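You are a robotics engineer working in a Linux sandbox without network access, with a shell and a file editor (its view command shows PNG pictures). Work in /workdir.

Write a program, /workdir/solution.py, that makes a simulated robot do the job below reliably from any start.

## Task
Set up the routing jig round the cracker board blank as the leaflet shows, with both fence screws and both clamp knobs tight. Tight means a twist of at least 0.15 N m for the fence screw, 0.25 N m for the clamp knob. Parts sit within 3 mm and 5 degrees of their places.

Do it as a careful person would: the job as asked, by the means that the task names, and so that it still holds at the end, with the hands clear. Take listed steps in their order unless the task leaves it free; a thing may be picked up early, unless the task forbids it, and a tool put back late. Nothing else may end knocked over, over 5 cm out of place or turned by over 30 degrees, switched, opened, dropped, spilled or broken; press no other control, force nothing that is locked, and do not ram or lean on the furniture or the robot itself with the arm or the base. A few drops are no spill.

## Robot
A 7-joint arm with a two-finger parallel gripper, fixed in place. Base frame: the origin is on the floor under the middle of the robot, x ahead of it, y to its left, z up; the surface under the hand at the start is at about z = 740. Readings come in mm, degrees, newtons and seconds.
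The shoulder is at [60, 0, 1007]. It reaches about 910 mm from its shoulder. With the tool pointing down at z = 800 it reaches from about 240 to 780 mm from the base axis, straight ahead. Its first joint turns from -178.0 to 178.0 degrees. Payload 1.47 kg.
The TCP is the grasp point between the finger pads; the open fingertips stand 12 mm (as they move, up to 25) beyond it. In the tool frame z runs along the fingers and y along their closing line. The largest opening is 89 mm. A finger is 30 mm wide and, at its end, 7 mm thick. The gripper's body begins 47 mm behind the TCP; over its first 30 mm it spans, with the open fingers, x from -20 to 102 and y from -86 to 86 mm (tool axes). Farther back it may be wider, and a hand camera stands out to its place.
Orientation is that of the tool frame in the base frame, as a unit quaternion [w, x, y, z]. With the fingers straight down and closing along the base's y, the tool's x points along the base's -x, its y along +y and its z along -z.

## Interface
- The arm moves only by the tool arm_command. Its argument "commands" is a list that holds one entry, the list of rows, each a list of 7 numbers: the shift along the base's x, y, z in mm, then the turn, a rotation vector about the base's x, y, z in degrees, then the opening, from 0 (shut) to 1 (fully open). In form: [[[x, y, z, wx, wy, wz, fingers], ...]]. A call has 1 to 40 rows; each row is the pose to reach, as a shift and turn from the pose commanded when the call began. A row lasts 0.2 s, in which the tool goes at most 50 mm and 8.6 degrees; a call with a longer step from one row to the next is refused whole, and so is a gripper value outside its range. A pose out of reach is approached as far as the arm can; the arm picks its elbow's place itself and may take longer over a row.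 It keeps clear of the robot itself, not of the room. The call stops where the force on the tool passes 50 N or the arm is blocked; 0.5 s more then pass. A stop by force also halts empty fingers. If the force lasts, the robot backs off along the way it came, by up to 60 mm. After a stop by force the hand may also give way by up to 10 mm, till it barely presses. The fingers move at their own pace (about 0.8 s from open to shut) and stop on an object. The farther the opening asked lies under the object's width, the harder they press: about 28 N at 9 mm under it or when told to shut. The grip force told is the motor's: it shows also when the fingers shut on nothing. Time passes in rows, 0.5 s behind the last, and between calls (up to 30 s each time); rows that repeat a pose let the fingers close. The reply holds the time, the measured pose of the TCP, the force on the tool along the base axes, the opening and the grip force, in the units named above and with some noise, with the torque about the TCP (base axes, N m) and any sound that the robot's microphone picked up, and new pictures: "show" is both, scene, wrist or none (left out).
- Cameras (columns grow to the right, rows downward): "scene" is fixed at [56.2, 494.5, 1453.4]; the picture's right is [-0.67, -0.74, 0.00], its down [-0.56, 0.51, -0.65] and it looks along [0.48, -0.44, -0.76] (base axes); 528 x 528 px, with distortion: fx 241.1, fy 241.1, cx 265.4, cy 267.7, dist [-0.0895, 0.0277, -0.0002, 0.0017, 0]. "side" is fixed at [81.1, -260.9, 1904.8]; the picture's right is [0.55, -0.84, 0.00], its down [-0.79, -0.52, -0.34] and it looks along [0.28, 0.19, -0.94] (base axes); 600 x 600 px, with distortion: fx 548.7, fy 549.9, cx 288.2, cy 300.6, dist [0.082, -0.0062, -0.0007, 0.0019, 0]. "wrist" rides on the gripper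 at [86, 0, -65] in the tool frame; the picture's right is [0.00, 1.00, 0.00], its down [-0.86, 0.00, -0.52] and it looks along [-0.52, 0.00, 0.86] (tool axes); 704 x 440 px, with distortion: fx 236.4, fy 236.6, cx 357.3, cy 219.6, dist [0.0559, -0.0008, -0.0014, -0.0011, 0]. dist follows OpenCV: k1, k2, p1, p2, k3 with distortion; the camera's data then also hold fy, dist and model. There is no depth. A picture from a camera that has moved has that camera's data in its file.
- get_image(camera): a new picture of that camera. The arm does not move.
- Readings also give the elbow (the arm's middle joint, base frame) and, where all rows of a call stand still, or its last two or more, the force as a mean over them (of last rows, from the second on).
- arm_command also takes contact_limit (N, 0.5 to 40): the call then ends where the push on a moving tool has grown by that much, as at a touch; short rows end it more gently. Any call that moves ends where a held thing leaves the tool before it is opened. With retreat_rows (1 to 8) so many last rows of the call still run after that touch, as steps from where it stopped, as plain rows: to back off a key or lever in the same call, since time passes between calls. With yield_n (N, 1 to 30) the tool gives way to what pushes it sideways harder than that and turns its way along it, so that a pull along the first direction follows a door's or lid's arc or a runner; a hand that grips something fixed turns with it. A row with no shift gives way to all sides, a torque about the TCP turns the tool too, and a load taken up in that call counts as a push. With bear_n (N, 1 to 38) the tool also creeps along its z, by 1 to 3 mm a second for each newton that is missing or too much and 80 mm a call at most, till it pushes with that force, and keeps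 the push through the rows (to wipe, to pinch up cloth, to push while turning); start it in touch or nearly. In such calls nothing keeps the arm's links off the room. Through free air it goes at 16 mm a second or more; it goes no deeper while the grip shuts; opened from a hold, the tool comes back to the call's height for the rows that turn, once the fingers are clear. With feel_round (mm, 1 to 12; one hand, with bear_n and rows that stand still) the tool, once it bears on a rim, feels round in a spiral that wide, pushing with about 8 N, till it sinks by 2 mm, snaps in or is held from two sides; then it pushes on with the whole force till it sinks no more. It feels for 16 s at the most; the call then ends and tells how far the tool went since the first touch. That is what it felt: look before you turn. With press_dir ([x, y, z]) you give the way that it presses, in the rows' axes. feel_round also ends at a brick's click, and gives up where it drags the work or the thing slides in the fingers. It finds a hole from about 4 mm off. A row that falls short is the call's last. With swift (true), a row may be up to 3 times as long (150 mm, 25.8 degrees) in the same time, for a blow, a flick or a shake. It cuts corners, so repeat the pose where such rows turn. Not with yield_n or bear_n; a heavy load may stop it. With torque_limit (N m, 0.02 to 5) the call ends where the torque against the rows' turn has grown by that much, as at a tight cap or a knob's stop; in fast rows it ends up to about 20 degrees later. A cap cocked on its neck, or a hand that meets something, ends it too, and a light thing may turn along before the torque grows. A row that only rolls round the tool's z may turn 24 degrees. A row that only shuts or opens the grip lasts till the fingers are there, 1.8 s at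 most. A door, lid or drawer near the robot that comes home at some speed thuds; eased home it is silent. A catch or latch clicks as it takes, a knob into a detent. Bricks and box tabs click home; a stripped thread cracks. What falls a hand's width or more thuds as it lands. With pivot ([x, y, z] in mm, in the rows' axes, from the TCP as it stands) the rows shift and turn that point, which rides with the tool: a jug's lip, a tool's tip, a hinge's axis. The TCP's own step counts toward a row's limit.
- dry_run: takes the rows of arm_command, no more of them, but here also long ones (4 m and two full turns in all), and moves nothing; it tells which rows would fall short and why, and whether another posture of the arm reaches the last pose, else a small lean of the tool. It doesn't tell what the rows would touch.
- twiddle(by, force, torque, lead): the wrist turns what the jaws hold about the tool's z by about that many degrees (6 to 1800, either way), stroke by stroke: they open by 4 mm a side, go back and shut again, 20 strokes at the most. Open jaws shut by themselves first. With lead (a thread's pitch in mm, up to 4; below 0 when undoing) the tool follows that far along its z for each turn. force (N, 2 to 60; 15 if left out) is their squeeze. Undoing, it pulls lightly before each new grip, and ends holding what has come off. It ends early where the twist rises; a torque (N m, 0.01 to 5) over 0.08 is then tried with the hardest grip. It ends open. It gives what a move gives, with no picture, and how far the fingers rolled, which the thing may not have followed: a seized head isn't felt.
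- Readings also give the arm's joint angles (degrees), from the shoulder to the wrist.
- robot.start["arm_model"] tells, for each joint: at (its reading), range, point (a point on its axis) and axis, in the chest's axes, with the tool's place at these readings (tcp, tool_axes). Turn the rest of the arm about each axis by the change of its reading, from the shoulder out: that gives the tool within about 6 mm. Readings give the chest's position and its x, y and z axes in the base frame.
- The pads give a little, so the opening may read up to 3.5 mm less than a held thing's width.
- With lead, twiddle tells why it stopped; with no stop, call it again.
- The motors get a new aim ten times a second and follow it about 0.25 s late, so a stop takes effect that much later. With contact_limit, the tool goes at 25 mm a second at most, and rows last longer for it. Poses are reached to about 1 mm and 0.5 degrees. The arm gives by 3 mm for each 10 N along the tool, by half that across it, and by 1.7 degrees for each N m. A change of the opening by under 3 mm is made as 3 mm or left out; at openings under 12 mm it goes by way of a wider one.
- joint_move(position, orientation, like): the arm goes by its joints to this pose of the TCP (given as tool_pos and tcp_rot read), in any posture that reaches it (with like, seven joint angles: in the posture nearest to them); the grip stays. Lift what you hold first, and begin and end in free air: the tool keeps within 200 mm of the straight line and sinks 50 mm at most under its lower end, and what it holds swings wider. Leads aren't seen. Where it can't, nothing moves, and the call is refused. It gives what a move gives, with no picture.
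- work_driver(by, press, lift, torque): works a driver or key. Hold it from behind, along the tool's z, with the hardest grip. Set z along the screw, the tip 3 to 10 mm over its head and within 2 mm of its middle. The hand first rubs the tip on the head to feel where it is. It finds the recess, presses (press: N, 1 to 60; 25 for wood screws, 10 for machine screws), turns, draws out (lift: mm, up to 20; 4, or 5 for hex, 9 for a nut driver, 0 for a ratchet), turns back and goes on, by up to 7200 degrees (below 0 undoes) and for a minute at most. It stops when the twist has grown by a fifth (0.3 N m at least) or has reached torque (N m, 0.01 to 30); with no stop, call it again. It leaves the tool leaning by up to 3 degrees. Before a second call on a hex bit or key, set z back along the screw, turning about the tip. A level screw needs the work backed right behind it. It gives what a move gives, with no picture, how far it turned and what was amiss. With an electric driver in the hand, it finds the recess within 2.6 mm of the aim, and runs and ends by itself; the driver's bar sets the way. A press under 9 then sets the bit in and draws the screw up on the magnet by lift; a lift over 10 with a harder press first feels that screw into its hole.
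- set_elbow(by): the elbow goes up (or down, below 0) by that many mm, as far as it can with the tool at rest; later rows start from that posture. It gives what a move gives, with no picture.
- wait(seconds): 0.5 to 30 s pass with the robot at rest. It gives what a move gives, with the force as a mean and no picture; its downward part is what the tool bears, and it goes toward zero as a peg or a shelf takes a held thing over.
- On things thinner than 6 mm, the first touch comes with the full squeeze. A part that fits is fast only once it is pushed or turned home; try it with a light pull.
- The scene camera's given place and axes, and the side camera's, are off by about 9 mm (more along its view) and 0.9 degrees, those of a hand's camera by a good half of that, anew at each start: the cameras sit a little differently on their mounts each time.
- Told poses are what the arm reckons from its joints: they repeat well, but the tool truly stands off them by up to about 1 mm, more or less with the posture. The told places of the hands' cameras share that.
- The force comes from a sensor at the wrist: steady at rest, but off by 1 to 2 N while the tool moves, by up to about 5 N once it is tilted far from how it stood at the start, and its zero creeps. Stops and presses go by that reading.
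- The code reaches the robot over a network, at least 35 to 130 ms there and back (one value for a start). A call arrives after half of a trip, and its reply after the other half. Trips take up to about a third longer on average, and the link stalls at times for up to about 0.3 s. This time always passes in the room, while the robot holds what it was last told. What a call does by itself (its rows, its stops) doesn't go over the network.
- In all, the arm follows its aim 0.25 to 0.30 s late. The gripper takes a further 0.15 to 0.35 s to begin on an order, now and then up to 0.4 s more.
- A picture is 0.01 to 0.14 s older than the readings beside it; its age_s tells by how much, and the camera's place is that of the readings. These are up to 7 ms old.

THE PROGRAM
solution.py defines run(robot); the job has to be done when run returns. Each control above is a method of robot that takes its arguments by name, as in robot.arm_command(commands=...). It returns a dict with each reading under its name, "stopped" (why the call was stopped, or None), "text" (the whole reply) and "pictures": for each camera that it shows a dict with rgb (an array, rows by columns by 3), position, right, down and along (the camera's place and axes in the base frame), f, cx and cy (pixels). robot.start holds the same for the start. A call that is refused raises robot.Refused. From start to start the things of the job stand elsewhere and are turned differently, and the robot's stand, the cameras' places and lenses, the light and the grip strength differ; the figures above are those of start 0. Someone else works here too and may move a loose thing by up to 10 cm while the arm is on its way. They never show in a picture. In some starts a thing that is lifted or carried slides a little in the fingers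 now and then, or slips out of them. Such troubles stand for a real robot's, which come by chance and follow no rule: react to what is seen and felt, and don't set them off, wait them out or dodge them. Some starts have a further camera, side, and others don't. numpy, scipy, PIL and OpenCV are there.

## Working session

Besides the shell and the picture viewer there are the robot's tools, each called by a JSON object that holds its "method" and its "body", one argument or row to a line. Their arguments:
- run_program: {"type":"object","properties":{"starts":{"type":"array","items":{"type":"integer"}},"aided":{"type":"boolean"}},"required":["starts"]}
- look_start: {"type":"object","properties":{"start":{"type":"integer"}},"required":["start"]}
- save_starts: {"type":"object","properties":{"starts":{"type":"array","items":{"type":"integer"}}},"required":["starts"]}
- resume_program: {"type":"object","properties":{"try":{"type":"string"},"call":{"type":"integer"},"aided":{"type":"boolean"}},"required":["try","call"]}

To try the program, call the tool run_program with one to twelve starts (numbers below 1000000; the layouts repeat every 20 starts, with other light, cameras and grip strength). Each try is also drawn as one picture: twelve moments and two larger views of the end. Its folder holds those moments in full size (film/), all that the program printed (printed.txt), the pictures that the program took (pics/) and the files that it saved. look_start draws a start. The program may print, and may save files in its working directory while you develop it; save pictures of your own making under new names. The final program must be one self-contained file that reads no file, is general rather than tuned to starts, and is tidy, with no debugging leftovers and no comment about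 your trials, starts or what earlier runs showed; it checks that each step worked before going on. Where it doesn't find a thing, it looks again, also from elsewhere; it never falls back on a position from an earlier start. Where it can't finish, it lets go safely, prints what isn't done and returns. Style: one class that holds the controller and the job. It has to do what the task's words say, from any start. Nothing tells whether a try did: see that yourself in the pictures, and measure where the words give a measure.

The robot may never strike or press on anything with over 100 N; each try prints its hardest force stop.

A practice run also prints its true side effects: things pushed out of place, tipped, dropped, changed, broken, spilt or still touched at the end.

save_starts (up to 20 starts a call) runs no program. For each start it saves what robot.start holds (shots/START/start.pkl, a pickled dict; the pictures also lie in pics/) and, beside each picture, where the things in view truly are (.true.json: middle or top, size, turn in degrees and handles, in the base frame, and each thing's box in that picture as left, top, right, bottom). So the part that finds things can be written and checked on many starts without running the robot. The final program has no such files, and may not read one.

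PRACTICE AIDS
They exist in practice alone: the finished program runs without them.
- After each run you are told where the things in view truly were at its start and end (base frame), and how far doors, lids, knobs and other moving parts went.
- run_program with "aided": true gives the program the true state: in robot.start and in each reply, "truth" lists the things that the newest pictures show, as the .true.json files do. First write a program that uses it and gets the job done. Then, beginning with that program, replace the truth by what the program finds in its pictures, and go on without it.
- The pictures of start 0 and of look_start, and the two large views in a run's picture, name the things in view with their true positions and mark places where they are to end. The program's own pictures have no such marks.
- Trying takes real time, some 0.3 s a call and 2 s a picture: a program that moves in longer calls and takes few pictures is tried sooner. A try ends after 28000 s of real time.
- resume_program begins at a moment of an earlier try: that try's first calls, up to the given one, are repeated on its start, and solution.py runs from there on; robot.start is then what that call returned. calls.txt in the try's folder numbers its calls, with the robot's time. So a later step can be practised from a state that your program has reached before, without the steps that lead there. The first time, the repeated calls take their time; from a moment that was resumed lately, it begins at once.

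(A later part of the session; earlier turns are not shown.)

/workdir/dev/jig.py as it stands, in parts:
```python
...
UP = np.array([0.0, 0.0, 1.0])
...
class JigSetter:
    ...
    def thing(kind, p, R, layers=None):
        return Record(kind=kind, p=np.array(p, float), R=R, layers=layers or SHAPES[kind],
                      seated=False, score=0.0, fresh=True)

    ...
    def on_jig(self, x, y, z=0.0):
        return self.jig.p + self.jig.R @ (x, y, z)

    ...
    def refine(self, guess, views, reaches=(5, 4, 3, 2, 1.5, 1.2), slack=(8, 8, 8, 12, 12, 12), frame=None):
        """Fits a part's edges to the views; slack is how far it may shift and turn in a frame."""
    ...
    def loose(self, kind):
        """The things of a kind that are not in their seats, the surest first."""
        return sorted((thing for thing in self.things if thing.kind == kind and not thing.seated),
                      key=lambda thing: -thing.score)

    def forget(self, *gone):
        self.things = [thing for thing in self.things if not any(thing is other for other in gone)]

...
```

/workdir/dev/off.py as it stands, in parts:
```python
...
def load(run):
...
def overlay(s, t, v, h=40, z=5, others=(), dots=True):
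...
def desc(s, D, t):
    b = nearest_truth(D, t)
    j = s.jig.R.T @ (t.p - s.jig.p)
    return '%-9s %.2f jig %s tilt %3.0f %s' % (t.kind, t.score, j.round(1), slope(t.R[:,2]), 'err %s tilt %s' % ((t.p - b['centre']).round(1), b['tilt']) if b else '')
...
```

```bash
cd /workdir && cat dev/dbg.py dev/off.py dev/mk.sh; cat solution.py; nproc; free -g
```

```text
import pickle, time, traceback
np.set_printoptions(suppress=True, precision=1, linewidth=200)
def tl(R): return np.degrees(np.arcsin(np.clip(-R[2, 0], -1, 1)))
class Count:
    def __init__(s, robot): s.r = robot; s.n = 0; s.start = robot.start; s.Refused = robot.Refused
    def __getattr__(s, k):
        def f(**a):
            s.n += 1
            return getattr(s.r, k)(**a)
        return f
class Dbg(JigSetter):
    def __init__(s, robot):
        s.T = {}; s.log = []; s.t0 = time.time(); s.scans = []; s.now = []; s.gauges = []; s.ev = open('ev.txt', 'w', buffering=1); s.plans = []
        s.stats = []
        super().__init__(Count(robot))
    def say(s, *a): print('#%d %ds' % (s.robot.n, s.reply.get('clock', 0)), *a, file=s.ev)
    def J(s, p): return (s.jig.R.T @ (p - s.jig.p)).round(1)
    def note(s, r):
        if r.get('truth') and r.get('pictures'): s.now = r['truth']
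        super().note(r)
        if r.get('stopped') and 'touch' not in r['stopped'] and 'contact' not in r['stopped']: s.say('   STOP', r['stopped'], s.force)
        if 'twid' in r.get('text', '') or 'rolled' in r.get('text', ''): s.say('   TW', ' | '.join(l for l in r['text'].split('\n') if 'roll' in l or 'stop' in l or 'sound' in l), s.J(s.p), 'j7', s.joints[6])
        elif 'sound' in r.get('text', ''): s.say('   SOUND', [l for l in r['text'].split('\n') if 'sound' in l])
        return r
    def snap(s):
        v = super().snap(); v.n = len(s.log)
        s.log.append({k: x for k, x in vars(v).items() if k not in ('tints', 'smooth', 'open', 'rgb')})
        s.log[-1]['truth'] = s.reply.get('truth')
        return v
    def state(s): return pickle.dumps((s.things, s.floors))
    def scan(s, views, middle, span, kinds):
        s.scans.append(([v.n for v in views], middle, span, list(kinds), s.state()))
        super().scan(views, middle, span, kinds)
        if span[0] > 100: s.say('  scan', len(s.scans) - 1, s.J(middle), span, ' '.join('%s:%s' % (k, ','.join('%.2f' % t.score for t in s.loose(k))) for k in kinds))
    def err(s, t, back=3):
        L = [o for v in s.log[-back:] for o in v['truth'] or [] if o['name'].split()[-1] == t.kind]
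        if not L: return ''
        b = min(L, key=lambda o: np.linalg.norm(t.p - o['centre']))
        return 'err %s t%s' % ((t.p - b['centre']).round(1), b['tilt'])
    def d(s, t, back=3): return 'None' if t is None else '%s %.2f %s t%.0f y%.1f %s' % (t.kind, t.score, s.J(t.p), slope(t.R[:, 2]), bearing(s.jig.R.T @ t.R[:, 0]), s.err(t, back))
    def inspect(s, part):
        k = len(s.scans); r = super().inspect(part)
        s.say(' inspect', k, s.d(r) if r else 'NONE for ' + s.d(part)); return r
    def move(s, part, h, to_seat, check):
        ax = h.goal[1] @ h.load.R.T
        s.say(' %s cost %.1f tilt %.0f wr %.0f open %.0f/%.0f load %s drop %.1f gap %.1f -> tilt %.0f wr %.0f %s' % ('SEAT' if to_seat else 'RELAY', h.cost, tl(h.R), s.wrist_turn(h.p, h.R), h.opening, h.width, h.load.p, h.drop, h.gap, tl(ax), s.wrist_turn(h.goal[0], ax), '' if to_seat else s.J(h.goal[0])))
        s.stats.append(part.kind[:2] + ('' if to_seat else '>'))
        return super().move(part, h, to_seat, check)
    def plan_relay(s, part, seat):
        s.plans.append((part, seat, s.state())); r = super().plan_relay(part, seat)
        if r is None: s.say(' NO PLAN', len(s.plans) - 1); s.stats.append('noplan')
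        return r
    def has_moved(s, part):
        r = super().has_moved(part)
        if r: s.say('  MOVED?', len(s.log) - 1, s.err(part, 1)); s.stats.append('moved')
        return r
    def take(s, part, hold, check):
        s.hold = hold; r = super().take(part, hold, check)
        if not r: s.say('  take FAILED'); s.stats.append('notaken')
        return r
    def grip(s, w):
        super().grip(w)
        if w == 0 and getattr(s, 'hold', None) is not None and np.linalg.norm(s.p - s.hold.p) < 8:
            s.say('  gripped %.1f off %s F %s' % (s.width, (s.p - s.hold.p), s.force))
    def fly(s, p, R):
        r = super().fly(p, R)
        if not r and s.jig is not None: s.say('   fly failed', s.J(p))
        return r
    def carry(s, p, R):
        r = super().carry(p, R)
        if not r: s.say('  carry FAILED', s.J(s.p), s.J(p), s.width)
        return r
    def gauge(s):
        a = s.load_pose(); s.gauges.append((len(s.log), a, s.state())); super().gauge(); b = s.load_pose()
        s.say('  gauge', len(s.gauges) - 1, 'shift', s.jig.R.T @ (b.p - a.p), 'turn', s.jig.R.T @ rotvec(b.R @ a.R.T), s.err(b, 1), 'j3 %.0f' % s.joints[2])
    def insert(s, goal, drop):
        s.goal = goal; s.probes = []; r = super().insert(goal, drop)
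        s.say('  insert', r, ' '.join(s.probes)); s.stats.append(str(len(s.probes)) if r else 'NOTIN'); s.goal = None
        return r
    def push(s, rest):
        r = super().push(rest)
        if getattr(s, 'goal', None) is not None and s.held is not None and np.ndim(rest):
            s.probes.append(('%s%s' % (s.jig.R.T @ (s.load_pose().p - s.goal[0]), (s.jig.R.T @ r).round())).replace('. ', ' ').replace('.]', ']').replace('  ', ' ').replace('[ ', '['))
        return r
    def recover(s, kind):
        s.say('  LOST', kind, s.J(s.p)); s.stats.append('LOST'); return super().recover(kind)
    def put_aside(s):
        s.say('  put aside'); return super().put_aside()
    def fit(s, kind, seat):
        s.say('==', kind, seat, '%ds real' % (time.time() - s.t0)); return super().fit(kind, seat)
    def tighten(s, part, seat):
        r = super().tighten(part, seat); s.say('  tight', r); s.stats.append('T' if r else 'NOTTIGHT'); return r
    def save(s):
        pickle.dump(dict(log=s.log, scans=s.scans, mount=s.mount, cast=s.cast, jig=s.jig, things=s.things, floors=s.floors, gauges=s.gauges, plans=s.plans,
                         start={k: v for k, v in s.robot.start.items() if k != 'pictures'}), open('log.pkl', 'wb'))


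def run(robot):
    s = Dbg(robot)
    try:
        s.work()
    except Exception:
        traceback.print_exc(file=s.ev); print(traceback.format_exc()[-600:])
    finally:
        s.save(); s.say('END %ds real' % (time.time() - s.t0), ' '.join(s.stats))
import pickle, sys, importlib
sys.path.insert(0,'/workdir/dev')
from jig import *
import jig
from cam import save, grid
np.set_printoptions(suppress=True, precision=2, linewidth=170)
class Fake:
    start = pickle.load(open('/workdir/shots/0/start.pkl','rb'))
    class Refused(Exception): pass
def load(run):
    D = pickle.load(open(f'/workdir/runs/{run}/log.pkl','rb'))
    f = Fake()
    if 'start' in D: f.start = D['start']
    s = JigSetter(f); s.mount=D['mount']; s.cast=D['cast']; s.jig=D['jig']; s.things=D['things']; s.floors=D['floors']
    import glob; files = sorted(glob.glob(f'/workdir/runs/{run}/pics/*_wrist.png'), key=lambda f: int(f.split('/')[-1].split('_')[0]))[1:]
    class V:
        c = {}
        def __len__(self): return len(D['log'])
        def __getitem__(self, i):
            if i not in self.c:
                v = Record(**D['log'][i]); v.rgb = (v.rgb if 'rgb' in D['log'][i] else cv2.imread(files[i])[..., ::-1]).astype(np.float32); s.aim(v); s.prepare(v); self.c[i] = v
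            return self.c[i]
    return s, V(), D
def overlay(s, t, v, h=40, z=5, others=(), dots=True):
    c = s.project(v, t.p); M = np.array([[z,0,z*(h-c[0])],[0,z,z*(h-c[1])]])
    im = np.clip(cv2.warpAffine(v.rgb, M, (int(2*h*z),int(2*h*z)), flags=cv2.INTER_CUBIC),0,255).astype(np.uint8)
    if dots:
        E, sil = s.visible_edges(t, v, list(others))
        if len(E):
            px = s.project(v, t.p + E[:, :3] @ t.R.T)
            for q, k in zip(px*z + M[:,2], sil):
                cv2.circle(im, (int(round(q[0])), int(round(q[1]))), 1 if z>2 else 0, (255,0,255) if k else (0,255,255), -1)
    return im
def nearest_truth(D, t):
    L = D['T'].get(t.kind) if 'T' in D else [o for v in D['log'] for o in v['truth'] or [] if o['name'].split()[-1] == t.kind]
    return L and min(L, key=lambda o: np.linalg.norm(t.p - o['centre']))
def desc(s, D, t):
    b = nearest_truth(D, t)
    j = s.jig.R.T @ (t.p - s.jig.p)
    return '%-9s %.2f jig %s tilt %3.0f %s' % (t.kind, t.score, j.round(1), slope(t.R[:,2]), 'err %s tilt %s' % ((t.p - b['centre']).round(1), b['tilt']) if b else '')
def rescan(s, V, D, i, kinds=None):
    n,m,sp,k,st = D['scans'][i]; s.things, s.floors = pickle.loads(st)
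    s.scan([V[j] for j in n], m, sp, kinds or k)
    return [V[j] for j in n], m
#!/bin/sh
cd /workdir; cat dev/jig.py dev/dbg.py > solution.py; python -m py_compile solution.py
import numpy as np
from scipy.spatial.transform import Rotation as Ro
np.set_printoptions(suppress=True, precision=2, linewidth=200)
class B:
    def __init__(s,r): s.r=r; s.note(r.start); s.o=0.0
    def note(s,x):
        s.x=x; s.p=np.array(x['tool_pos']); s.R=Ro.from_quat(np.roll(x['tcp_rot'],-1)); return x
    def cmd(s,rows,**k): return s.note(s.r.arm_command(commands=[[[float(v) for v in r]+[s.o] for r in rows]],**k))
    def go(s,p,R=None,**k):
        d=np.array(p)-s.p; w=np.zeros(3) if R is None else (R*s.R.inv()).as_rotvec(degrees=True)
        n=int(max(np.linalg.norm(d)/20,np.linalg.norm(w)/7))+1
        return s.cmd([np.r_[d,w]*(i+1)/n for i in range(n)],**k)
    def grip(s,w): s.o=w/89; s.cmd([np.zeros(6)]*2)
    def roll(s,a,step,**k):
        n=int(np.ceil(abs(a)/step)); return s.cmd([[0,0,0,0,0,a*(i+1)/n] for i in range(n)],**k)
    def say(s,t):
        x=s.x; print(t,s.p,'F',x['wrist_force'],'Tz',x['torque'][2],'w',x['width'],x['grasp_force'],(x['stopped'] or '')[:50],*[l for l in x['text'].split('\n') if 'sound' in l],end='')
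def run(robot):
    b=B(robot)
    def yaw(t,show='scene'):
        x=b.cmd([np.zeros(6)],show=show)
        print('   ',t,[(o['name'][-5:],o['centre'],o['yaw'],o['tilt']) for o in x['truth'] if 'key' in o['name'] or ('screw' in o['name'] and abs(o['centre'][1])<100)])
    D=Ro.from_matrix(np.diag([1.,-1,-1]))
    c=np.array([517.2,-40.0,806.0])
    b.go([b.p[0],b.p[1],900]); b.go(c+[0,0,70],D); b.grip(25)
    b.roll(b.x['joint angles'][6]+120,22); R0=b.R
    for i in range(3): b.go(c+[0,0,20])
    b.go(c,contact_limit=4); b.go(c); yaw('start','both')
    def back(z=0):
        b.grip(24); d=(R0*b.R.inv()).as_rotvec(degrees=True)[2]%360; b.roll(d if d<340 else d-360,23); b.go(c+[0,0,z]); b.go(c+[0,0,z]); b.grip(0)
    b.grip(0)
    for k in range(7):
        b.roll(-240,20); b.say('roll'); yaw(k); back()
    for z,step in ((0,2),(0,8),(2.5,2),(2.5,8),(2.5,20),(4,8)):
        back(z); b.roll(-60,step); b.say('z%s step%s'%(z,step)); yaw('')
    b.grip(26); b.go(c+[0,0,130]); 
    k=np.array([495,-470,850.0]); Rk=Ro.from_euler('z',-90,degrees=True)*D
    b.go(c+[0,0,130],D); b.go(k+[0,0,90],Rk); b.grip(38)
    for i in range(2): b.go(k+[0,0,40],Rk)
    yaw('over key','wrist'); b.go(k,contact_limit=4); b.go(k,Rk); b.grip(0); b.say('key'); k=b.p
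    b.go(k+[0,0,70],contact_limit=20); b.say('up'); yaw('lifted','both')
    top=np.array([517.2,-40.0,k[2]+788-749])
    b.go(top+[0,0,50],Rk)
    for i in range(3): b.go(top+[0,0,6],Rk)
    yaw('over screw','both')
    b.note(robot.work_driver(by=40,press=10,lift=5,torque=0.1)); b.say('wd'); print(b.x['text'][-400:]); yaw('')
    for i in range(14):
        b.roll(-2,1); b.say('r'); yaw('')
        if b.x['torque'][2]>0.6: break
    b.roll(2,1); b.go(b.p+[0,0,50]); yaw('out','both')
2
               total        used        free      shared  buff/cache   available
Mem:               3           0           3           0           0           3
Swap:              0           0           0
```

```bash
cd /workdir && grep -v "as much as was asked" runs/018_start42/ev.txt | cut -c1-260 | head -60; cat runs/021_start0/printed.txt | cut -c1-250 | tail -32
```

```text
#37 60s   scan 0 [ 0. 10.  0.] (600, 250) fence:0.80 blank:0.78 template:0.57 key:0.69 bar:0.73,0.72 knob:0.76,0.49 post:0.55,0.52 peg:0.78,0.58,0.57 screw:0.59,0.48 socket:0.76,0.76,0.76,0.75,0.74,0.73,0.54
#37 60s == fence (0, 43.5, 10) 106s real
#44 104s  inspect 1 fence 0.72 [-404.6 -161.4   -2. ] t0 y2.8 err [-0.3  1.1 -2.1] t0
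#44 104s  SEAT cost 4.5 tilt -0 wr 48 open 68/52 load [-0.  -0.  14.6] drop 0.0 gap 1.4 -> tilt -0 wr 95 
#52 118s   gripped 51.9 off [ 0.5  0.7 -0.1] F [ 0.4 -0.5  3.6]
#59 130s   gauge 0 shift [-0.   0.2  0. ] turn [ 0.3  0.  -0. ] err [ 0.8  1.1 -1.4] t0 j3 -14
#73 151s   insert True [-0.3 -0.5 30.9][-0 0 0] [-0.3 -0.5 30.9][-0 0 0] [-0.7 -0.2 -0.6][-1 0 1]
#82 165s  inspect 2 fence 0.78 [-0.4 43.3  9. ] t0 y-0.1 err [ 0.   0.5 -2. ] t0
#82 165s == screw (45, 57, 11) 219s real
#89 179s  inspect 3 screw 0.72 [ 480.5 -174.2   -5.4] t83 y-128.8 err [ 0.5  0.3 -0.5] t83
#89 179s  RELAY cost 8.8 tilt -0 wr -27 open 23/7 load [-6. -0. 22.] drop 0.0 gap 2.9 -> tilt 0 wr -39 [ -0.  -55.    5.6]
#103 210s   gripped 12.5 off [-0.7 -0.1  0.2] F [-0.2 -0.9  1.4]
#117 238s  inspect 4 screw 0.64 [  0.1 -54.    4.8] t81 y-108.4 err [ 0.4  0.4 -1.3] t83
#117 238s  SEAT cost 16.8 tilt -50 wr -41 open 29/13 load [-3.3 -0.  33.1] drop 7.6 gap 1.1 -> tilt 31 wr -40 
#135 266s   gripped 12.8 off [ 0.4 -0.3  1. ] F [0.  0.1 0.4]
#142 276s   gauge 1 shift [-0.   0.   0.1] turn [ 0.1  0.1 -0. ] err [-0.3  0.6 -0.1] t2 j3 11
#159 297s   insert True [-0.1 -0.2 16.3][0 0 0] [-0 -0.2 16.2][-0 -0 0] [-0.2 -0.1 7.3][-0 0 1]
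#168 313s  inspect 5 screw 0.49 [44.  56.8 14.9] t2 y-2.0 err [-0.1  1.5 -2.1] t0
#180 373s    TW fingers rolled: 560.0 [45.1 56.8 46.5] j7 21.4
#185 419s    TW fingers rolled: 560.0 [45.  56.4 47.1] j7 39.9
#190 467s    TW fingers rolled: 560.0 [45.8 55.6 49.4] j7 175.1
#195 530s    TW fingers rolled: 439.0 [45.  56.4 49.2] j7 41.2
#200 581s    TW fingers rolled: 560.0 [45.7 57.2 49.1] j7 172.7
#205 640s    TW fingers rolled: 560.0 [45.1 56.2 49.3] j7 139.6
#207 709s    TW fingers rolled: 421.0 [44.4 56.4 48.8] j7 46.4
#209 713s   tight False
#216 724s  inspect 6 screw 0.49 [43.2 56.6  6. ] t0 y-1.8 err [-0.8  1.9 -6.1] t0
#216 724s == screw (45, 57, 11) 1000s real
#223 734s   scan 8 [43.2 56.6  6. ] (160, 160) screw:0.64,0.26
#223 734s  inspect 7 NONE for screw 0.42 [43.2 56.6  6. ] t0 y-1.8 err [-0.8  1.9 -6.1] t0
#230 750s  inspect 9 screw 0.66 [ 547.1 -148.4   -9.2] t111 y146.6 err [-0.3  0.4 -1.3] t110
#230 750s  NO PLAN 1
#237 766s  inspect 10 screw 0.68 [ 547.4 -148.1   -8.3] t115 y149.4 err [ 0.2  0.3 -0.4] t110
#237 766s  NO PLAN 2
#244 781s  inspect 11 screw 0.62 [ 547.  -147.9   -9. ] t112 y167.0 err [-0.   0.7 -1.1] t110
#244 781s  NO PLAN 3
#251 796s  inspect 12 screw 0.68 [ 547.2 -148.1   -8.6] t114 y142.5 err [ 0.   0.5 -0.7] t110
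#251 796s  NO PLAN 4
#258 812s  inspect 13 screw 0.67 [ 547.  -148.3   -8.7] t111 y115.8 err [-0.2  0.5 -0.7] t110
#258 812s  NO PLAN 5
#265 832s  inspect 14 screw 0.65 [ 547.1 -148.    -8.4] t110 y100.5 err [ 0.   0.6 -0.5] t110
#265 832s  NO PLAN 6
#272 849s  inspect 15 screw 0.66 [ 546.9 -148.4   -9.6] t109 y110.2 err [-0.3  0.5 -1.7] t110
#272 849s  NO PLAN 7
#279 864s  inspect 16 screw 0.67 [ 547.  -148.3   -8.9] t111 y125.9 err [-0.2  0.5 -1. ] t110
#279 864s  NO PLAN 8
#286 879s  inspect 17 screw 0.66 [ 546.7 -148.1   -9.4] t111 y126.2 err [-0.3  0.8 -1.5] t110
#286 879s  NO PLAN 9
#293 893s  inspect 18 screw 0.65 [ 546.8 -148.2   -9.2] t109 y133.5 err [-0.3  0.7 -1.2] t110
#293 893s  NO PLAN 10
#300 910s  inspect 19 screw 0.67 [ 547.  -148.4   -8.5] t114 y108.9 err [-0.3  0.4 -0.5] t110
#300 910s  NO PLAN 11
#307 924s  inspect 20 screw 0.68 [ 547.4 -148.5   -8.6] t115 y118.5 err [-0.1  0.1 -0.7] t110
#307 924s  NO PLAN 12
#308 932s END 1259s real fe 3 sc> sc 3 NOTTIGHT noplan noplan noplan noplan noplan noplan noplan noplan noplan noplan noplan noplan
    over key [('screw', [538.0, -62.0, 776.0], 136.0, 133), ('x key', [495.0, -470.0, 797.0], -90.0, 0)]
key [ 494.6 -469.7  850. ] F [-0.2, 0.6, -0.2] Tz -0.02 w 20.0 27.6 up [ 495.2 -469.8  920.5] F [-0.2, 0.2, -1.0] Tz -0.02 w 20.0 28.4     lifted [('screw', [538.0, -62.0, 776.0], 136.0, 133), ('x key', [496.0, -470.0, 867.0], -90.0, 0)]
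    over screw [('screw', [538.0, -62.0, 776.0], 136.0, 133), ('x key', [517.0, -39.0, 842.0], -90.0, 1)]
wd [517.5 -38.9 846. ] F [-0.5, -0.1, -0.4] Tz -0.02 w 20.0 27.6 the bit has found no recess 846.0]
tcp_rot: [0.01, 1.0, 0.008, -0.006]
wrist_force: [-0.5, -0.1, -0.4]
mean force: [0.13, 0.98, 2.29]
torque: [0.05, -0.06, -0.02]
width: 20.0
grasp_force: 27.6
joint angles: [-0.2, 8.3, -4.3, 128.3, -0.9, 44.0, -4.7]
elbow: [154.0, -3.8, 1289.0]
chest position: [0.1, -0.1, 1006.9]
chest axes: [[1.0, 0.0, 0.0], [0.0, 1.0, 0.0], [0.0, 0.0, 1.0]]
turned: 0.0
stopped: the bit has found no recess
     [('screw', [538.0, -62.0, 776.0], 136.0, 133), ('x key', [517.0, -39.0, 793.0], 1.0, 1)]
r [517.6 -39.  846. ] F [-0.2, 0.5, -0.6] Tz -0.02 w 20.0 28.0      [('screw', [538.0, -62.0, 776.0], 136.0, 133), ('x key', [517.0, -39.0, 793.0], -1.0, 1)]
r [517.6 -39.  846. ] F [0.2, 0.6, -0.2] Tz -0.02 w 20.0 28.2      [('screw', [538.0, -62.0, 776.0], 136.0, 133), ('x key', [517.0, -39.0, 793.0], -3.0, 1)]
r [517.6 -38.9 846. ] F [-0.1, 0.6, -0.5] Tz -0.02 w 20.0 28.1      [('screw', [538.0, -62.0, 776.0], 136.0, 133), ('x key', [517.0, -39.0, 793.0], -5.0, 1)]
r [517.6 -38.9 846. ] F [0.1, 0.6, -0.1] Tz -0.02 w 20.0 27.8      [('screw', [538.0, -62.0, 776.0], 136.0, 133), ('x key', [517.0, -39.0, 793.0], -7.0, 1)]
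r [517.6 -38.9 846. ] F [-0.2, 0.3, -0.2] Tz -0.02 w 20.0 28.2      [('screw', [538.0, -62.0, 776.0], 136.0, 133), ('x key', [517.0, -39.0, 793.0], -9.0, 1)]
r [517.7 -38.9 846. ] F [0.1, 0.5, -0.6] Tz -0.02 w 20.0 27.8      [('screw', [538.0, -62.0, 776.0], 136.0, 133), ('x key', [517.0, -39.0, 793.0], -11.0, 1)]
r [517.7 -38.9 846. ] F [-0.2, 0.8, -0.4] Tz -0.02 w 20.0 27.9      [('screw', [538.0, -62.0, 776.0], 136.0, 133), ('x key', [517.0, -39.0, 793.0], -13.0, 1)]
r [517.6 -39.  846. ] F [-0.1, 0.3, -0.3] Tz -0.02 w 20.0 27.7      [('screw', [538.0, -62.0, 776.0], 136.0, 133), ('x key', [517.0, -39.0, 793.0], -15.0, 1)]
r [517.6 -38.9 846. ] F [-0.2, 0.6, -0.3] Tz -0.02 w 20.0 27.9      [('screw', [538.0, -62.0, 776.0], 136.0, 133), ('x key', [517.0, -39.0, 793.0], -17.0, 1)]
r [516.8 -39.7 846.1] F [0.3, 0.9, -0.5] Tz -0.02 w 20.0 28.1      [('screw', [538.0, -62.0, 776.0], 136.0, 133), ('x key', [517.0, -40.0, 793.0], -19.0, 1)]
r [516.8 -39.8 846.1] F [0.1, 0.6, 0.1] Tz -0.03 w 20.0 27.6      [('screw', [538.0, -62.0, 776.0], 136.0, 133), ('x key', [517.0, -40.0, 793.0], -21.0, 1)]
r [516.8 -39.8 846.1] F [0.0, 0.5, -0.5] Tz -0.02 w 20.0 27.8      [('screw', [538.0, -62.0, 776.0], 136.0, 133), ('x key', [517.0, -40.0, 793.0], -23.0, 1)]
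r [517.  -39.7 846.1] F [-0.8, 0.4, -0.1] Tz -0.02 w 20.0 28.0      [('screw', [538.0, -62.0, 776.0], 136.0, 133), ('x key', [517.0, -40.0, 793.0], -25.0, 1)]
r [517.1 -39.6 846.1] F [-0.2, 0.2, 0.1] Tz -0.02 w 20.0 28.4      [('screw', [538.0, -62.0, 776.0], 136.0, 133), ('x key', [517.0, -40.0, 793.0], -27.0, 1)]
    out [('screw', [538.0, -62.0, 776.0], 136.0, 132), ('x key', [517.0, -40.0, 842.0], -25.0, 1)]
```

```bash
cd /workdir && cat dev/o7.py dev/o10.py; python - <<'E'
import json
T=json.load(open('shots/2/pics/000_scene.true.json'))
print(type(T))
for o in (T if isinstance(T,list) else T['things']): print(o)
E
```

```text
from off import *
import time
s,V,D = load('017_start42')
s.things,s.floors=pickle.load(open('/tmp/st.pkl','rb')); s.jig=s.floors[0]
def tl(R): return np.degrees(np.arcsin(np.clip(-R[2,0],-1,1)))
def show(h):
    if h is None: return 'None'
    ax=h.goal[1]@h.load.R.T
    return 'cost %.1f tilt %.0f wrist %.0f open %.0f load %s drop %.1f gap %.1f -> tilt %.0f wrist %.0f at %s'%(h.cost,tl(h.R),s.wrist_turn(h.p,h.R),h.opening,h.load.p.round(1),h.drop,h.gap,tl(ax),s.wrist_turn(h.goal[0],ax),(s.jig.R.T@(h.goal[0]-s.jig.p)).round(0))
for kind,seat in STEPS:
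    part=s.loose(kind)[0]; t0=time.time()
    h=s.plan(part,s.seat_poses(kind,seat),True); print(kind,'%.1fs'%(time.time()-t0),show(h))
    if h is None:
        t0=time.time(); h=s.plan_relay(part,seat); print('   relay %.1fs'%(time.time()-t0),show(h))
    part.p=s.on_jig(*seat); part.R=s.jig.R; part.seated=True
from off import *
import re
txt=open('../all_truth.txt').read().split('== ')[1:]
for blk in txt:
    L=blk.split('\n'); rows=[]; n=int(L[0].split()[0])
    for l in L[1:]:
        m=re.match(r'\s+(.*?) (\[.*?\]) (\[.*?\]) (\S+) (\S+)',l)
        if m: rows.append((m[1].split()[-1],np.array(eval(m[2])),float(m[4]),float(m[5])))
    b=[r for r in rows if r[0]=='base'][0]; J=turn('z',b[2])
    if J[:,1]@b[1]<0: J=J@turn('z',180)
    f=Fake(); f.start=pickle.load(open(f'../shots/{n}/start.pkl','rb')); s=JigSetter(f)
    k=[r for r in rows if r[0]=='key']
    p=k[0][1].copy() if k else b[1]+J@(475,35,0); p[2]=850
    ok=[t for t in range(-30,31,2) for y in (0,180) if s.inverse(p,J@s.attitude(y,t)) is not None and s.inverse(p+55*UP,J@s.attitude(y,t)) is not None]
    print(n,b[1][:2],b[2],'seen' if k else '',(J.T@(p-b[1])).round(0)[:2],'r %.0f'%np.linalg.norm((p-s.shoulder)[:2]),'tilt',min(ok,key=abs) if ok else None)
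# true stretch
q=np.array([0,80,0,5,0,90,0.]); 
for j4 in (21,15,10,5,0):
    q[3]=j4; p,R,_=s.forward(q); print(j4,np.linalg.norm(p-247*R[:,2]-s.shoulder).round(1),end='; ')
<class 'dict'>
{'name': 'routing jig base', 'centre': [463.0, 329.0, 783.0], 'size': [464.0, 190.0, 86.0], 'yaw': -45.0, 'tilt': 0, 'foot_top_z': [740.0, 826.0], 'box': [171, 228, 272, 275]}
{'name': 'drilled fence', 'centre': [64.0, 501.0, 759.0], 'size': [210.0, 52.0, 20.0], 'yaw': -42.0, 'tilt': 0, 'foot_top_z': [749.0, 769.0], 'box': [118, 237, 154, 253]}
{'name': 'stop peg', 'centre': [493.0, 75.0, 754.0], 'size': [16.0, 16.0, 28.0], 'yaw': 28.0, 'tilt': 0, 'foot_top_z': [740.0, 768.0], 'box': [234, 276, 238, 283]}
{'name': 'stop peg', 'centre': [806.0, 105.0, 763.0], 'size': [16.0, 16.0, 28.0], 'yaw': -135.0, 'tilt': 0, 'foot_top_z': [749.0, 777.0]}
{'name': 'stop peg', 'centre': [651.0, -86.0, 763.0], 'size': [16.0, 16.0, 28.0], 'yaw': 23.0, 'tilt': 0, 'foot_top_z': [749.0, 777.0], 'box': [288, 291, 293, 299]}
{'name': 'cracker board blank', 'centre': [130.0, 574.0, 759.0], 'size': [280.0, 64.0, 20.0], 'yaw': -42.0, 'tilt': 0, 'foot_top_z': [749.0, 769.0], 'box': [128, 227, 175, 245]}
{'name': 'trough template', 'centre': [215.0, 667.0, 767.0], 'size': [280.0, 113.0, 12.0], 'yaw': -42.0, 'tilt': 0, 'foot_top_z': [761.0, 773.0], 'box': [143, 216, 193, 235]}
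{'name': 'heel post', 'centre': [651.0, 67.0, 772.0], 'size': [22.0, 21.0, 45.0], 'yaw': 172.0, 'tilt': 0, 'foot_top_z': [749.0, 794.0], 'box': [273, 263, 279, 275]}
{'name': 'hold-down bar', 'centre': [686.0, 99.0, 757.0], 'size': [104.0, 28.0, 16.0], 'yaw': -45.0, 'tilt': 0, 'foot_top_z': [749.0, 765.0], 'box': [269, 261, 294, 273]}
{'name': 'heel post', 'centre': [602.0, 103.0, 772.0], 'size': [22.0, 21.0, 45.0], 'yaw': -50.0, 'tilt': 0, 'foot_top_z': [749.0, 794.0], 'box': [258, 261, 265, 272]}
{'name': 'hold-down bar', 'centre': [739.0, 152.0, 757.0], 'size': [104.0, 28.0, 16.0], 'yaw': -45.0, 'tilt': 0, 'foot_top_z': [749.0, 765.0], 'box': [277, 253, 301, 263]}
{'name': 'fence screw', 'centre': [679.0, -134.0, 754.0], 'size': [13.0, 13.0, 34.0], 'yaw': -104.0, 'tilt': 83, 'foot_top_z': [744.0, 764.0], 'box': [298, 302, 308, 308]}
{'name': 'fence screw', 'centre': [745.0, -163.0, 751.0], 'size': [13.0, 13.0, 34.0], 'yaw': -82.0, 'tilt': 110, 'foot_top_z': [739.0, 764.0], 'box': [322, 303, 328, 313]}
{'name': 'clamp knob', 'centre': [546.0, -45.0, 756.0], 'size': [45.0, 39.0, 26.0], 'yaw': 145.0, 'tilt': 55, 'foot_top_z': [725.0, 787.0], 'box': [252, 290, 265, 303]}
{'name': 'clamp knob', 'centre': [774.0, -6.0, 762.0], 'size': [45.0, 39.0, 26.0], 'yaw': -159.0, 'tilt': 0, 'foot_top_z': [749.0, 775.0], 'box': [307, 270, 319, 281]}
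{'name': 'leaflet', 'centre': [641.0, 496.0, 873.0], 'size': [420.0, 193.0, 265.0], 'yaw': -42.0, 'tilt': 0, 'foot_top_z': [740.0, 1005.0], 'box': [207, 176, 291, 247]}
```

```bash
cd /workdir/dev && cat > o11.py <<'E'
from off import *
s,V,D=load('018_start42')
ims=[]
for i in (5,6,7):
    n,m,sp,k,st=D['scans'][i]; s.things,s.floors=pickle.loads(st)
    old=[t for t in s.loose('screw') if np.linalg.norm(t.p-s.on_jig(45,57,11))<20]; s.forget(*old)
    vs=[V[j] for j in n]
    for z in (11,16):
        g=s.thing('screw',s.on_jig(45,57,z),np.eye(3))
        f=s.refine(g,vs,(2,1.5,1.2),(1,1,4,2,2,2)); print(i,z,desc(s,D,f))
    ims+=[overlay(s,f,v,28,5,s.things+s.floors) for v in vs]
cv2.imwrite('/tmp/a.png',np.vstack([np.hstack(ims[i:i+3]) for i in (0,3,6)])[...,::-1])
E
python o11.py
```

```text
5 11 screw     0.51 jig [44.5 57.  14.9] tilt   1 err [ 0.4  1.3 -2.1] tilt 0
5 16 screw     0.52 jig [44.6 56.9 15. ] tilt   1 err [ 0.4  1.2 -2.1] tilt 0
6 11 screw     0.54 jig [44.4 56.6 10.3] tilt   2 err [ 0.   1.1 -1.8] tilt 0
6 16 screw     0.29 jig [44.8 56.8 17.6] tilt   0 err [0.5 0.9 0.5] tilt 0
7 11 screw     0.45 jig [44.8 56.8 10.5] tilt   0 err [ 0.5  1.  -1.6] tilt 0
7 16 screw     0.25 jig [45.2 56.7 17.7] tilt   1 err [0.7 0.5 0.6] tilt 0
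```

View /tmp/a.png

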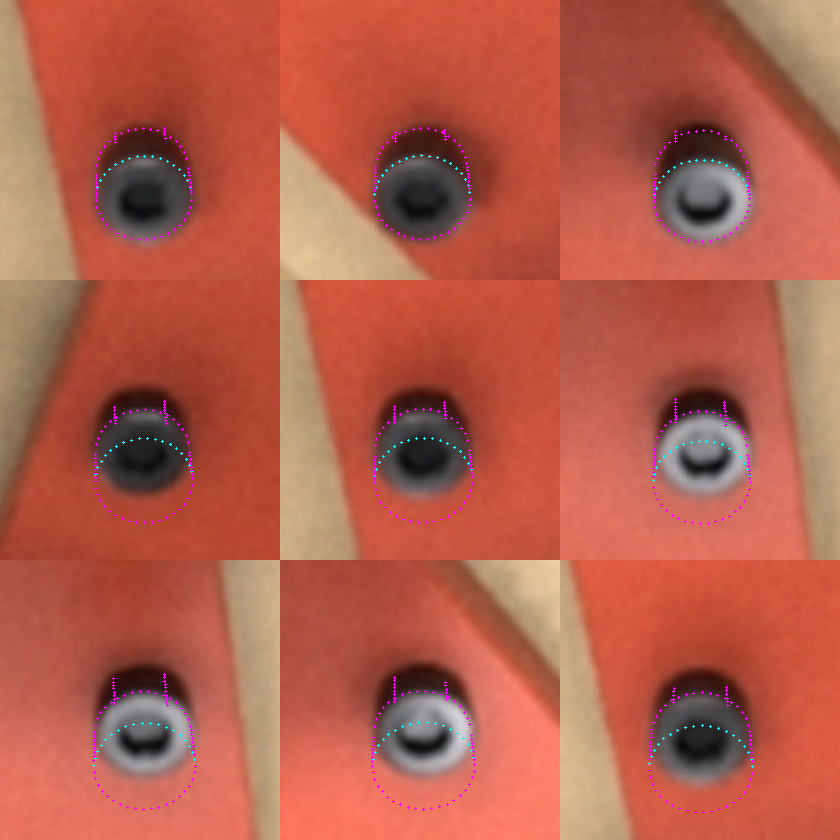

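```bash
cd /workdir/dev && grep -h "gauge" ../runs/018_start0/ev.txt | cut -c1-150 | head -12; grep -h "gauge" ../runs/018_start43/ev.txt | cut -c1-150 | head -12; cat > o12.py <<'E'
from off import *
ims=[]
for run,idx in (('018_start0',(1,2,3)),('018_start43',(1,2,3)),('018_start42',(1,))):
    s,V,D=load(run)
    for i in idx:
        n,known,st=D['gauges'][i]; s.things,s.floors=pickle.loads(st); v=V[n]
        frame = np.column_stack([np.cross(v.R[:, 1], UP), v.R[:, 1], UP])
        out=[]
        for slide in (0,3,6,9):
            f=s.refine(s.thing(known.kind, known.p - slide * UP, known.R), [v], (3, 2, 1.5, 1.2), (0.8, 0.2, 2, 0.3, 1.5, 0.3), frame)
            out.append('%.2f %s'%(f.score,(f.p-known.p).round(1)))
        print(run,i,known.kind,desc(s,{'log':[D['log'][n]]},known),out)
        ims.append(overlay(s,known,v,56,2.5))
ims.append(0*ims[0])
cv2.imwrite('/tmp/a.png',np.vstack([np.hstack(ims[i:i+4]) for i in (0,4)])[...,::-1])
E
python o12.py
```

```text
#87 148s   gauge 0 shift [0.8 0.3 1.2] turn [-0.1 -0.1  0.1] err [ 0.7 -0.5 -1.6] t0 j3 -18
#185 308s   gauge 1 shift [-1.4 -1.2 -2.6] turn [-2.1  1.6  0. ] err [-2.1  2.  -4. ] t2 j3 21
#346 887s   gauge 2 shift [-0.1  0.  -7.9] turn [-1.   2.4  0. ] err [-0.6  1.1 -8.2] t2 j3 106
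#399 951s   gauge 3 shift [0.4 0.5 0.7] turn [ 0.9 -2.  -0.1] err [ 0.2 -0.  -7.3] t3 j3 106
#447 1010s   gauge 4 shift [0.5 0.3 1. ] turn [ 0.5 -1.3 -0. ] err [ 0.5 -0.6 -6.3] t1 j3 105
#500 1073s   gauge 5 shift [0.5 0.3 0.6] turn [ 0.7 -1.9 -0. ] err [ 0.1 -1.2 -6. ] t2 j3 105
#550 1134s   gauge 6 shift [1.1 0.5 1. ] turn [ 0.5 -1.3 -0. ] err [-0.3 -0.9 -5.1] t4 j3 104
#630 1249s   gauge 7 shift [-1.1  0.2 -0.6] turn [0.1 0.6 0. ] err [-0.3 -0.4 -0.8] t1 j3 -30
#683 1313s   gauge 8 shift [-1.   0.1 -0. ] turn [0.1 0.5 0. ] err [-0.4  0.4 -0.6] t1 j3 -29
#734 1376s   gauge 9 shift [-1.   0.3  0.1] turn [ 0.1 -0.2  0. ] err [-0.2  1.  -1.5] t1 j3 -28
#787 1439s   gauge 10 shift [-0.6 -0.2  0.1] turn [ 0.1 -0.2  0. ] err [-0.   2.2 -1.2] t2 j3 -27
#840 1503s   gauge 11 shift [-0.5  0.1 -0.7] turn [ 0.1 -0.5  0. ] err [-0.4  2.3 -1.7] t2 j3 -26
#63 140s   gauge 0 shift [0.2 0.2 0.4] turn [ 0.2 -0.1  0.2] err [ 0.6 -0.5 -1. ] t0 j3 -13
#151 289s   gauge 1 shift [ 0.4  0.7 -1.4] turn [ 1. -1.  0.] err [ 0.7 -0.8 -1.5] t2 j3 29
#257 486s   gauge 2 shift [-0.7 -0.8 -4.7] turn [-0.1 -0.  -0.1] err [-1.4 -0.7 -5. ] t0 j3 -78
#306 548s   gauge 3 shift [0.3 0.2 0.6] turn [ 0.9 -1.  -0.1] err [-0.7 -0.1 -5. ] t0 j3 -78
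#359 614s   gauge 4 shift [0.4 0.4 0.5] turn [ 1.4 -1.5  0. ] err [-0.6 -0.5 -3.9] t2 j3 -77
#410 678s   gauge 5 shift [-0.3 -0.1 -2.4] turn [-2.3  2.6 -0. ] err [-0.6 -0.5 -6.8] t4 j3 -76
#463 744s   gauge 6 shift [0.2 0.1 0.8] turn [ 1.2 -1.3 -0. ] err [-0.4  0.3 -6.1] t1 j3 -78
#548 877s   gauge 7 shift [ 0.1  0.2 -0.2] turn [ 0.7 -0.3 -0. ] err [ 1.  -0.7 -0.1] t2 j3 -0
#601 943s   gauge 8 shift [ 0.   0.  -0.7] turn [ 1.1 -0.4  0.1] err [ 0.5 -0.4 -0.8] t2 j3 0
#654 1009s   gauge 9 shift [ 0.1 -0.1  0. ] turn [ 0.3 -0.2 -0. ] err [ 1.1 -0.6 -1.8] t4 j3 1
#707 1074s   gauge 10 shift [-0.   0.3  0.3] turn [-0.1  0.   0.1] err [ 0.9  0.2 -1.1] t4 j3 1
#760 1140s   gauge 11 shift [-0.1  0.1  0.1] turn [ 0.6 -0.2 -0. ] err [ 0.7  0.  -1.8] t5 j3 2
018_start0 1 screw screw     0.00 jig [45.3 56.9 50.7] tilt   0 err [-0.9  0.5 -1.4] tilt 2 ['0.41 [ 0.7 -0.5  1.1]', '0.33 [-1.1  1.  -4.9]', '0.33 [-0.7  0.7 -7.2]', '0.32 [-0.5  0.5 -9.2]']
018_start0 2 screw screw     0.00 jig [44.8 57.1 50.8] tilt   0 err [-0.7  0.9 -0.3] tilt 2 ['0.34 [ 0.3  0.2 -2.5]', '0.40 [ 0.1  0.2 -3.8]', '0.47 [-0.1  0.5 -6. ]', '0.46 [-0.   0.1 -7.8]']
018_start0 3 screw screw     0.00 jig [45.4 57.4 51.1] tilt   0 err [-0.3  0.4 -8. ] tilt 3 ['0.41 [ 0.6 -0.4  0.6]', '0.41 [ 0.8 -0.9 -1.2]', '0.32 [ 0.4 -0.5 -4.2]', '0.30 [-0.2 -0.2 -8.7]']
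018_start43 1 screw screw     0.00 jig [44.7 57.5 50.5] tilt   0 err [-0.  -1.  -0.1] tilt 2 ['0.30 [ 0.7  0.3 -1. ]', '0.45 [ 0.1  0.4 -4.7]', '0.28 [-1.1  0.2 -7. ]', '0.28 [-0.7  0.1 -9. ]']
018_start43 2 screw screw     0.00 jig [44.8 56.9 51.3] tilt   0 err [-0.4 -0.6 -0.3] tilt 0 ['0.49 [-0.2 -0.1 -0.1]', '0.63 [-1.1 -0.1 -4.6]', '0.64 [-0.6 -0.1 -6.2]', '0.63 [-0.1 -0.1 -7.9]']
018_start43 3 screw screw     0.00 jig [44.6 57.6 50.9] tilt   0 err [-1.   0.  -5.7] tilt 0 ['0.44 [ 0.3 -0.   0.6]', '0.38 [-0.4  0.  -1.8]', '0.43 [ 0.2 -0.  -4.9]', '0.39 [ 0.1 -0.  -6.5]']
018_start42 1 screw screw     0.00 jig [44.6 57.4 50.9] tilt   0 err [-0.3  0.5 -0.2] tilt 2 ['0.24 [-1.2  0.3 -0.8]', '0.24 [-1.3  0.3 -0.8]', '0.17 [-0.3  0.2 -4.8]', '0.13 [ 0.2  0.1 -9.7]']
```

View /tmp/a.png

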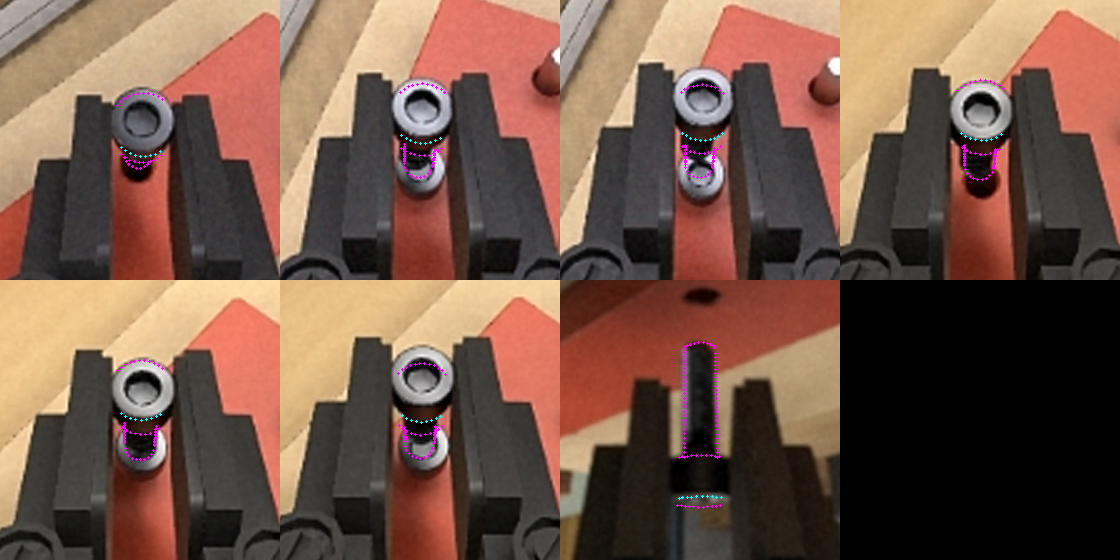

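```bash
cd /workdir && ls runs/021_start0/pics | tail -12; tail -24 runs/021_start0/calls.txt | cut -c1-110 | head -8; cd dev; python o10.py; python - <<'E'
import cv2,glob,numpy as np
f=sorted(glob.glob('/workdir/runs/021_start0/pics/*_wrist.png'),key=lambda f:int(f.split('/')[-1].split('_')[0]))[-4:]
ims=[cv2.resize(cv2.imread(x)[60:380,232:482],None,fx=1.2,fy=1.2,interpolation=cv2.INTER_CUBIC) for x in f]
cv2.imwrite('/tmp/a.png',np.hstack(ims))
E
```

```text
416_scene.json
416_scene.png
418_scene.json
418_scene.png
420_scene.json
420_scene.png
422_scene.json
422_scene.png
425_scene.json
425_scene.png
425_wrist.json
425_wrist.png
364 639.1 s arm_command
365 640.0 s arm_command
366 640.8 s arm_command
367 641.8 s arm_command
368 642.5 s arm_command
369 643.5 s arm_command
370 644.3 s arm_command
371 645.2 s arm_command
0 [460.   5.] -90.0 seen [475.  35.] r 640 tilt 0
1 [460.   5.] -90.0 seen [475.  35.] r 640 tilt 0
2 [463. 329.] -45.0  [475.  35.] r 764 tilt -20
3 [463. 329.] -45.0  [475.  35.] r 764 tilt -20
4 [392. 400.] -45.0  [475.  35.] r 698 tilt 0
5 [510. -95.] -90.0  [475.  35.] r 748 tilt -12
6 [460.   5.] -90.0  [475.  35.] r 641 tilt 0
7 [510. -45.] -90.0  [475.  35.] r 711 tilt -2
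8 [510. -95.] -90.0 seen [475.  35.] r 748 tilt -12
9 [392. 400.] -45.0  [475.  35.] r 698 tilt 0
10 [460. -95.] -90.0  [475.  35.] r 717 tilt -4
11 [460.   5.] -90.0  [475.  35.] r 640 tilt 0
12 [510. -45.] -90.0  [475.  35.] r 711 tilt -2
13 [428. 364.] -45.0  [475.  35.] r 731 tilt -8
14 [510. -45.] -90.0  [475.  35.] r 711 tilt -2
15 [ 510. -145.] -90.0  [475.  35.] r 787 tilt -24
16 [510.   5.] -90.0  [475.  35.] r 676 tilt 0
17 [460. -95.] -90.0 seen [475.  35.] r 717 tilt -4
18 [510.   5.] -90.0 seen [502.  38.] r 696 tilt 0
19 [ 510. -145.] -90.0  [475.  35.] r 787 tilt -24
21 723.3; 15 722.5; 10 720.3; 5 716.8; 0 712.0; 
```

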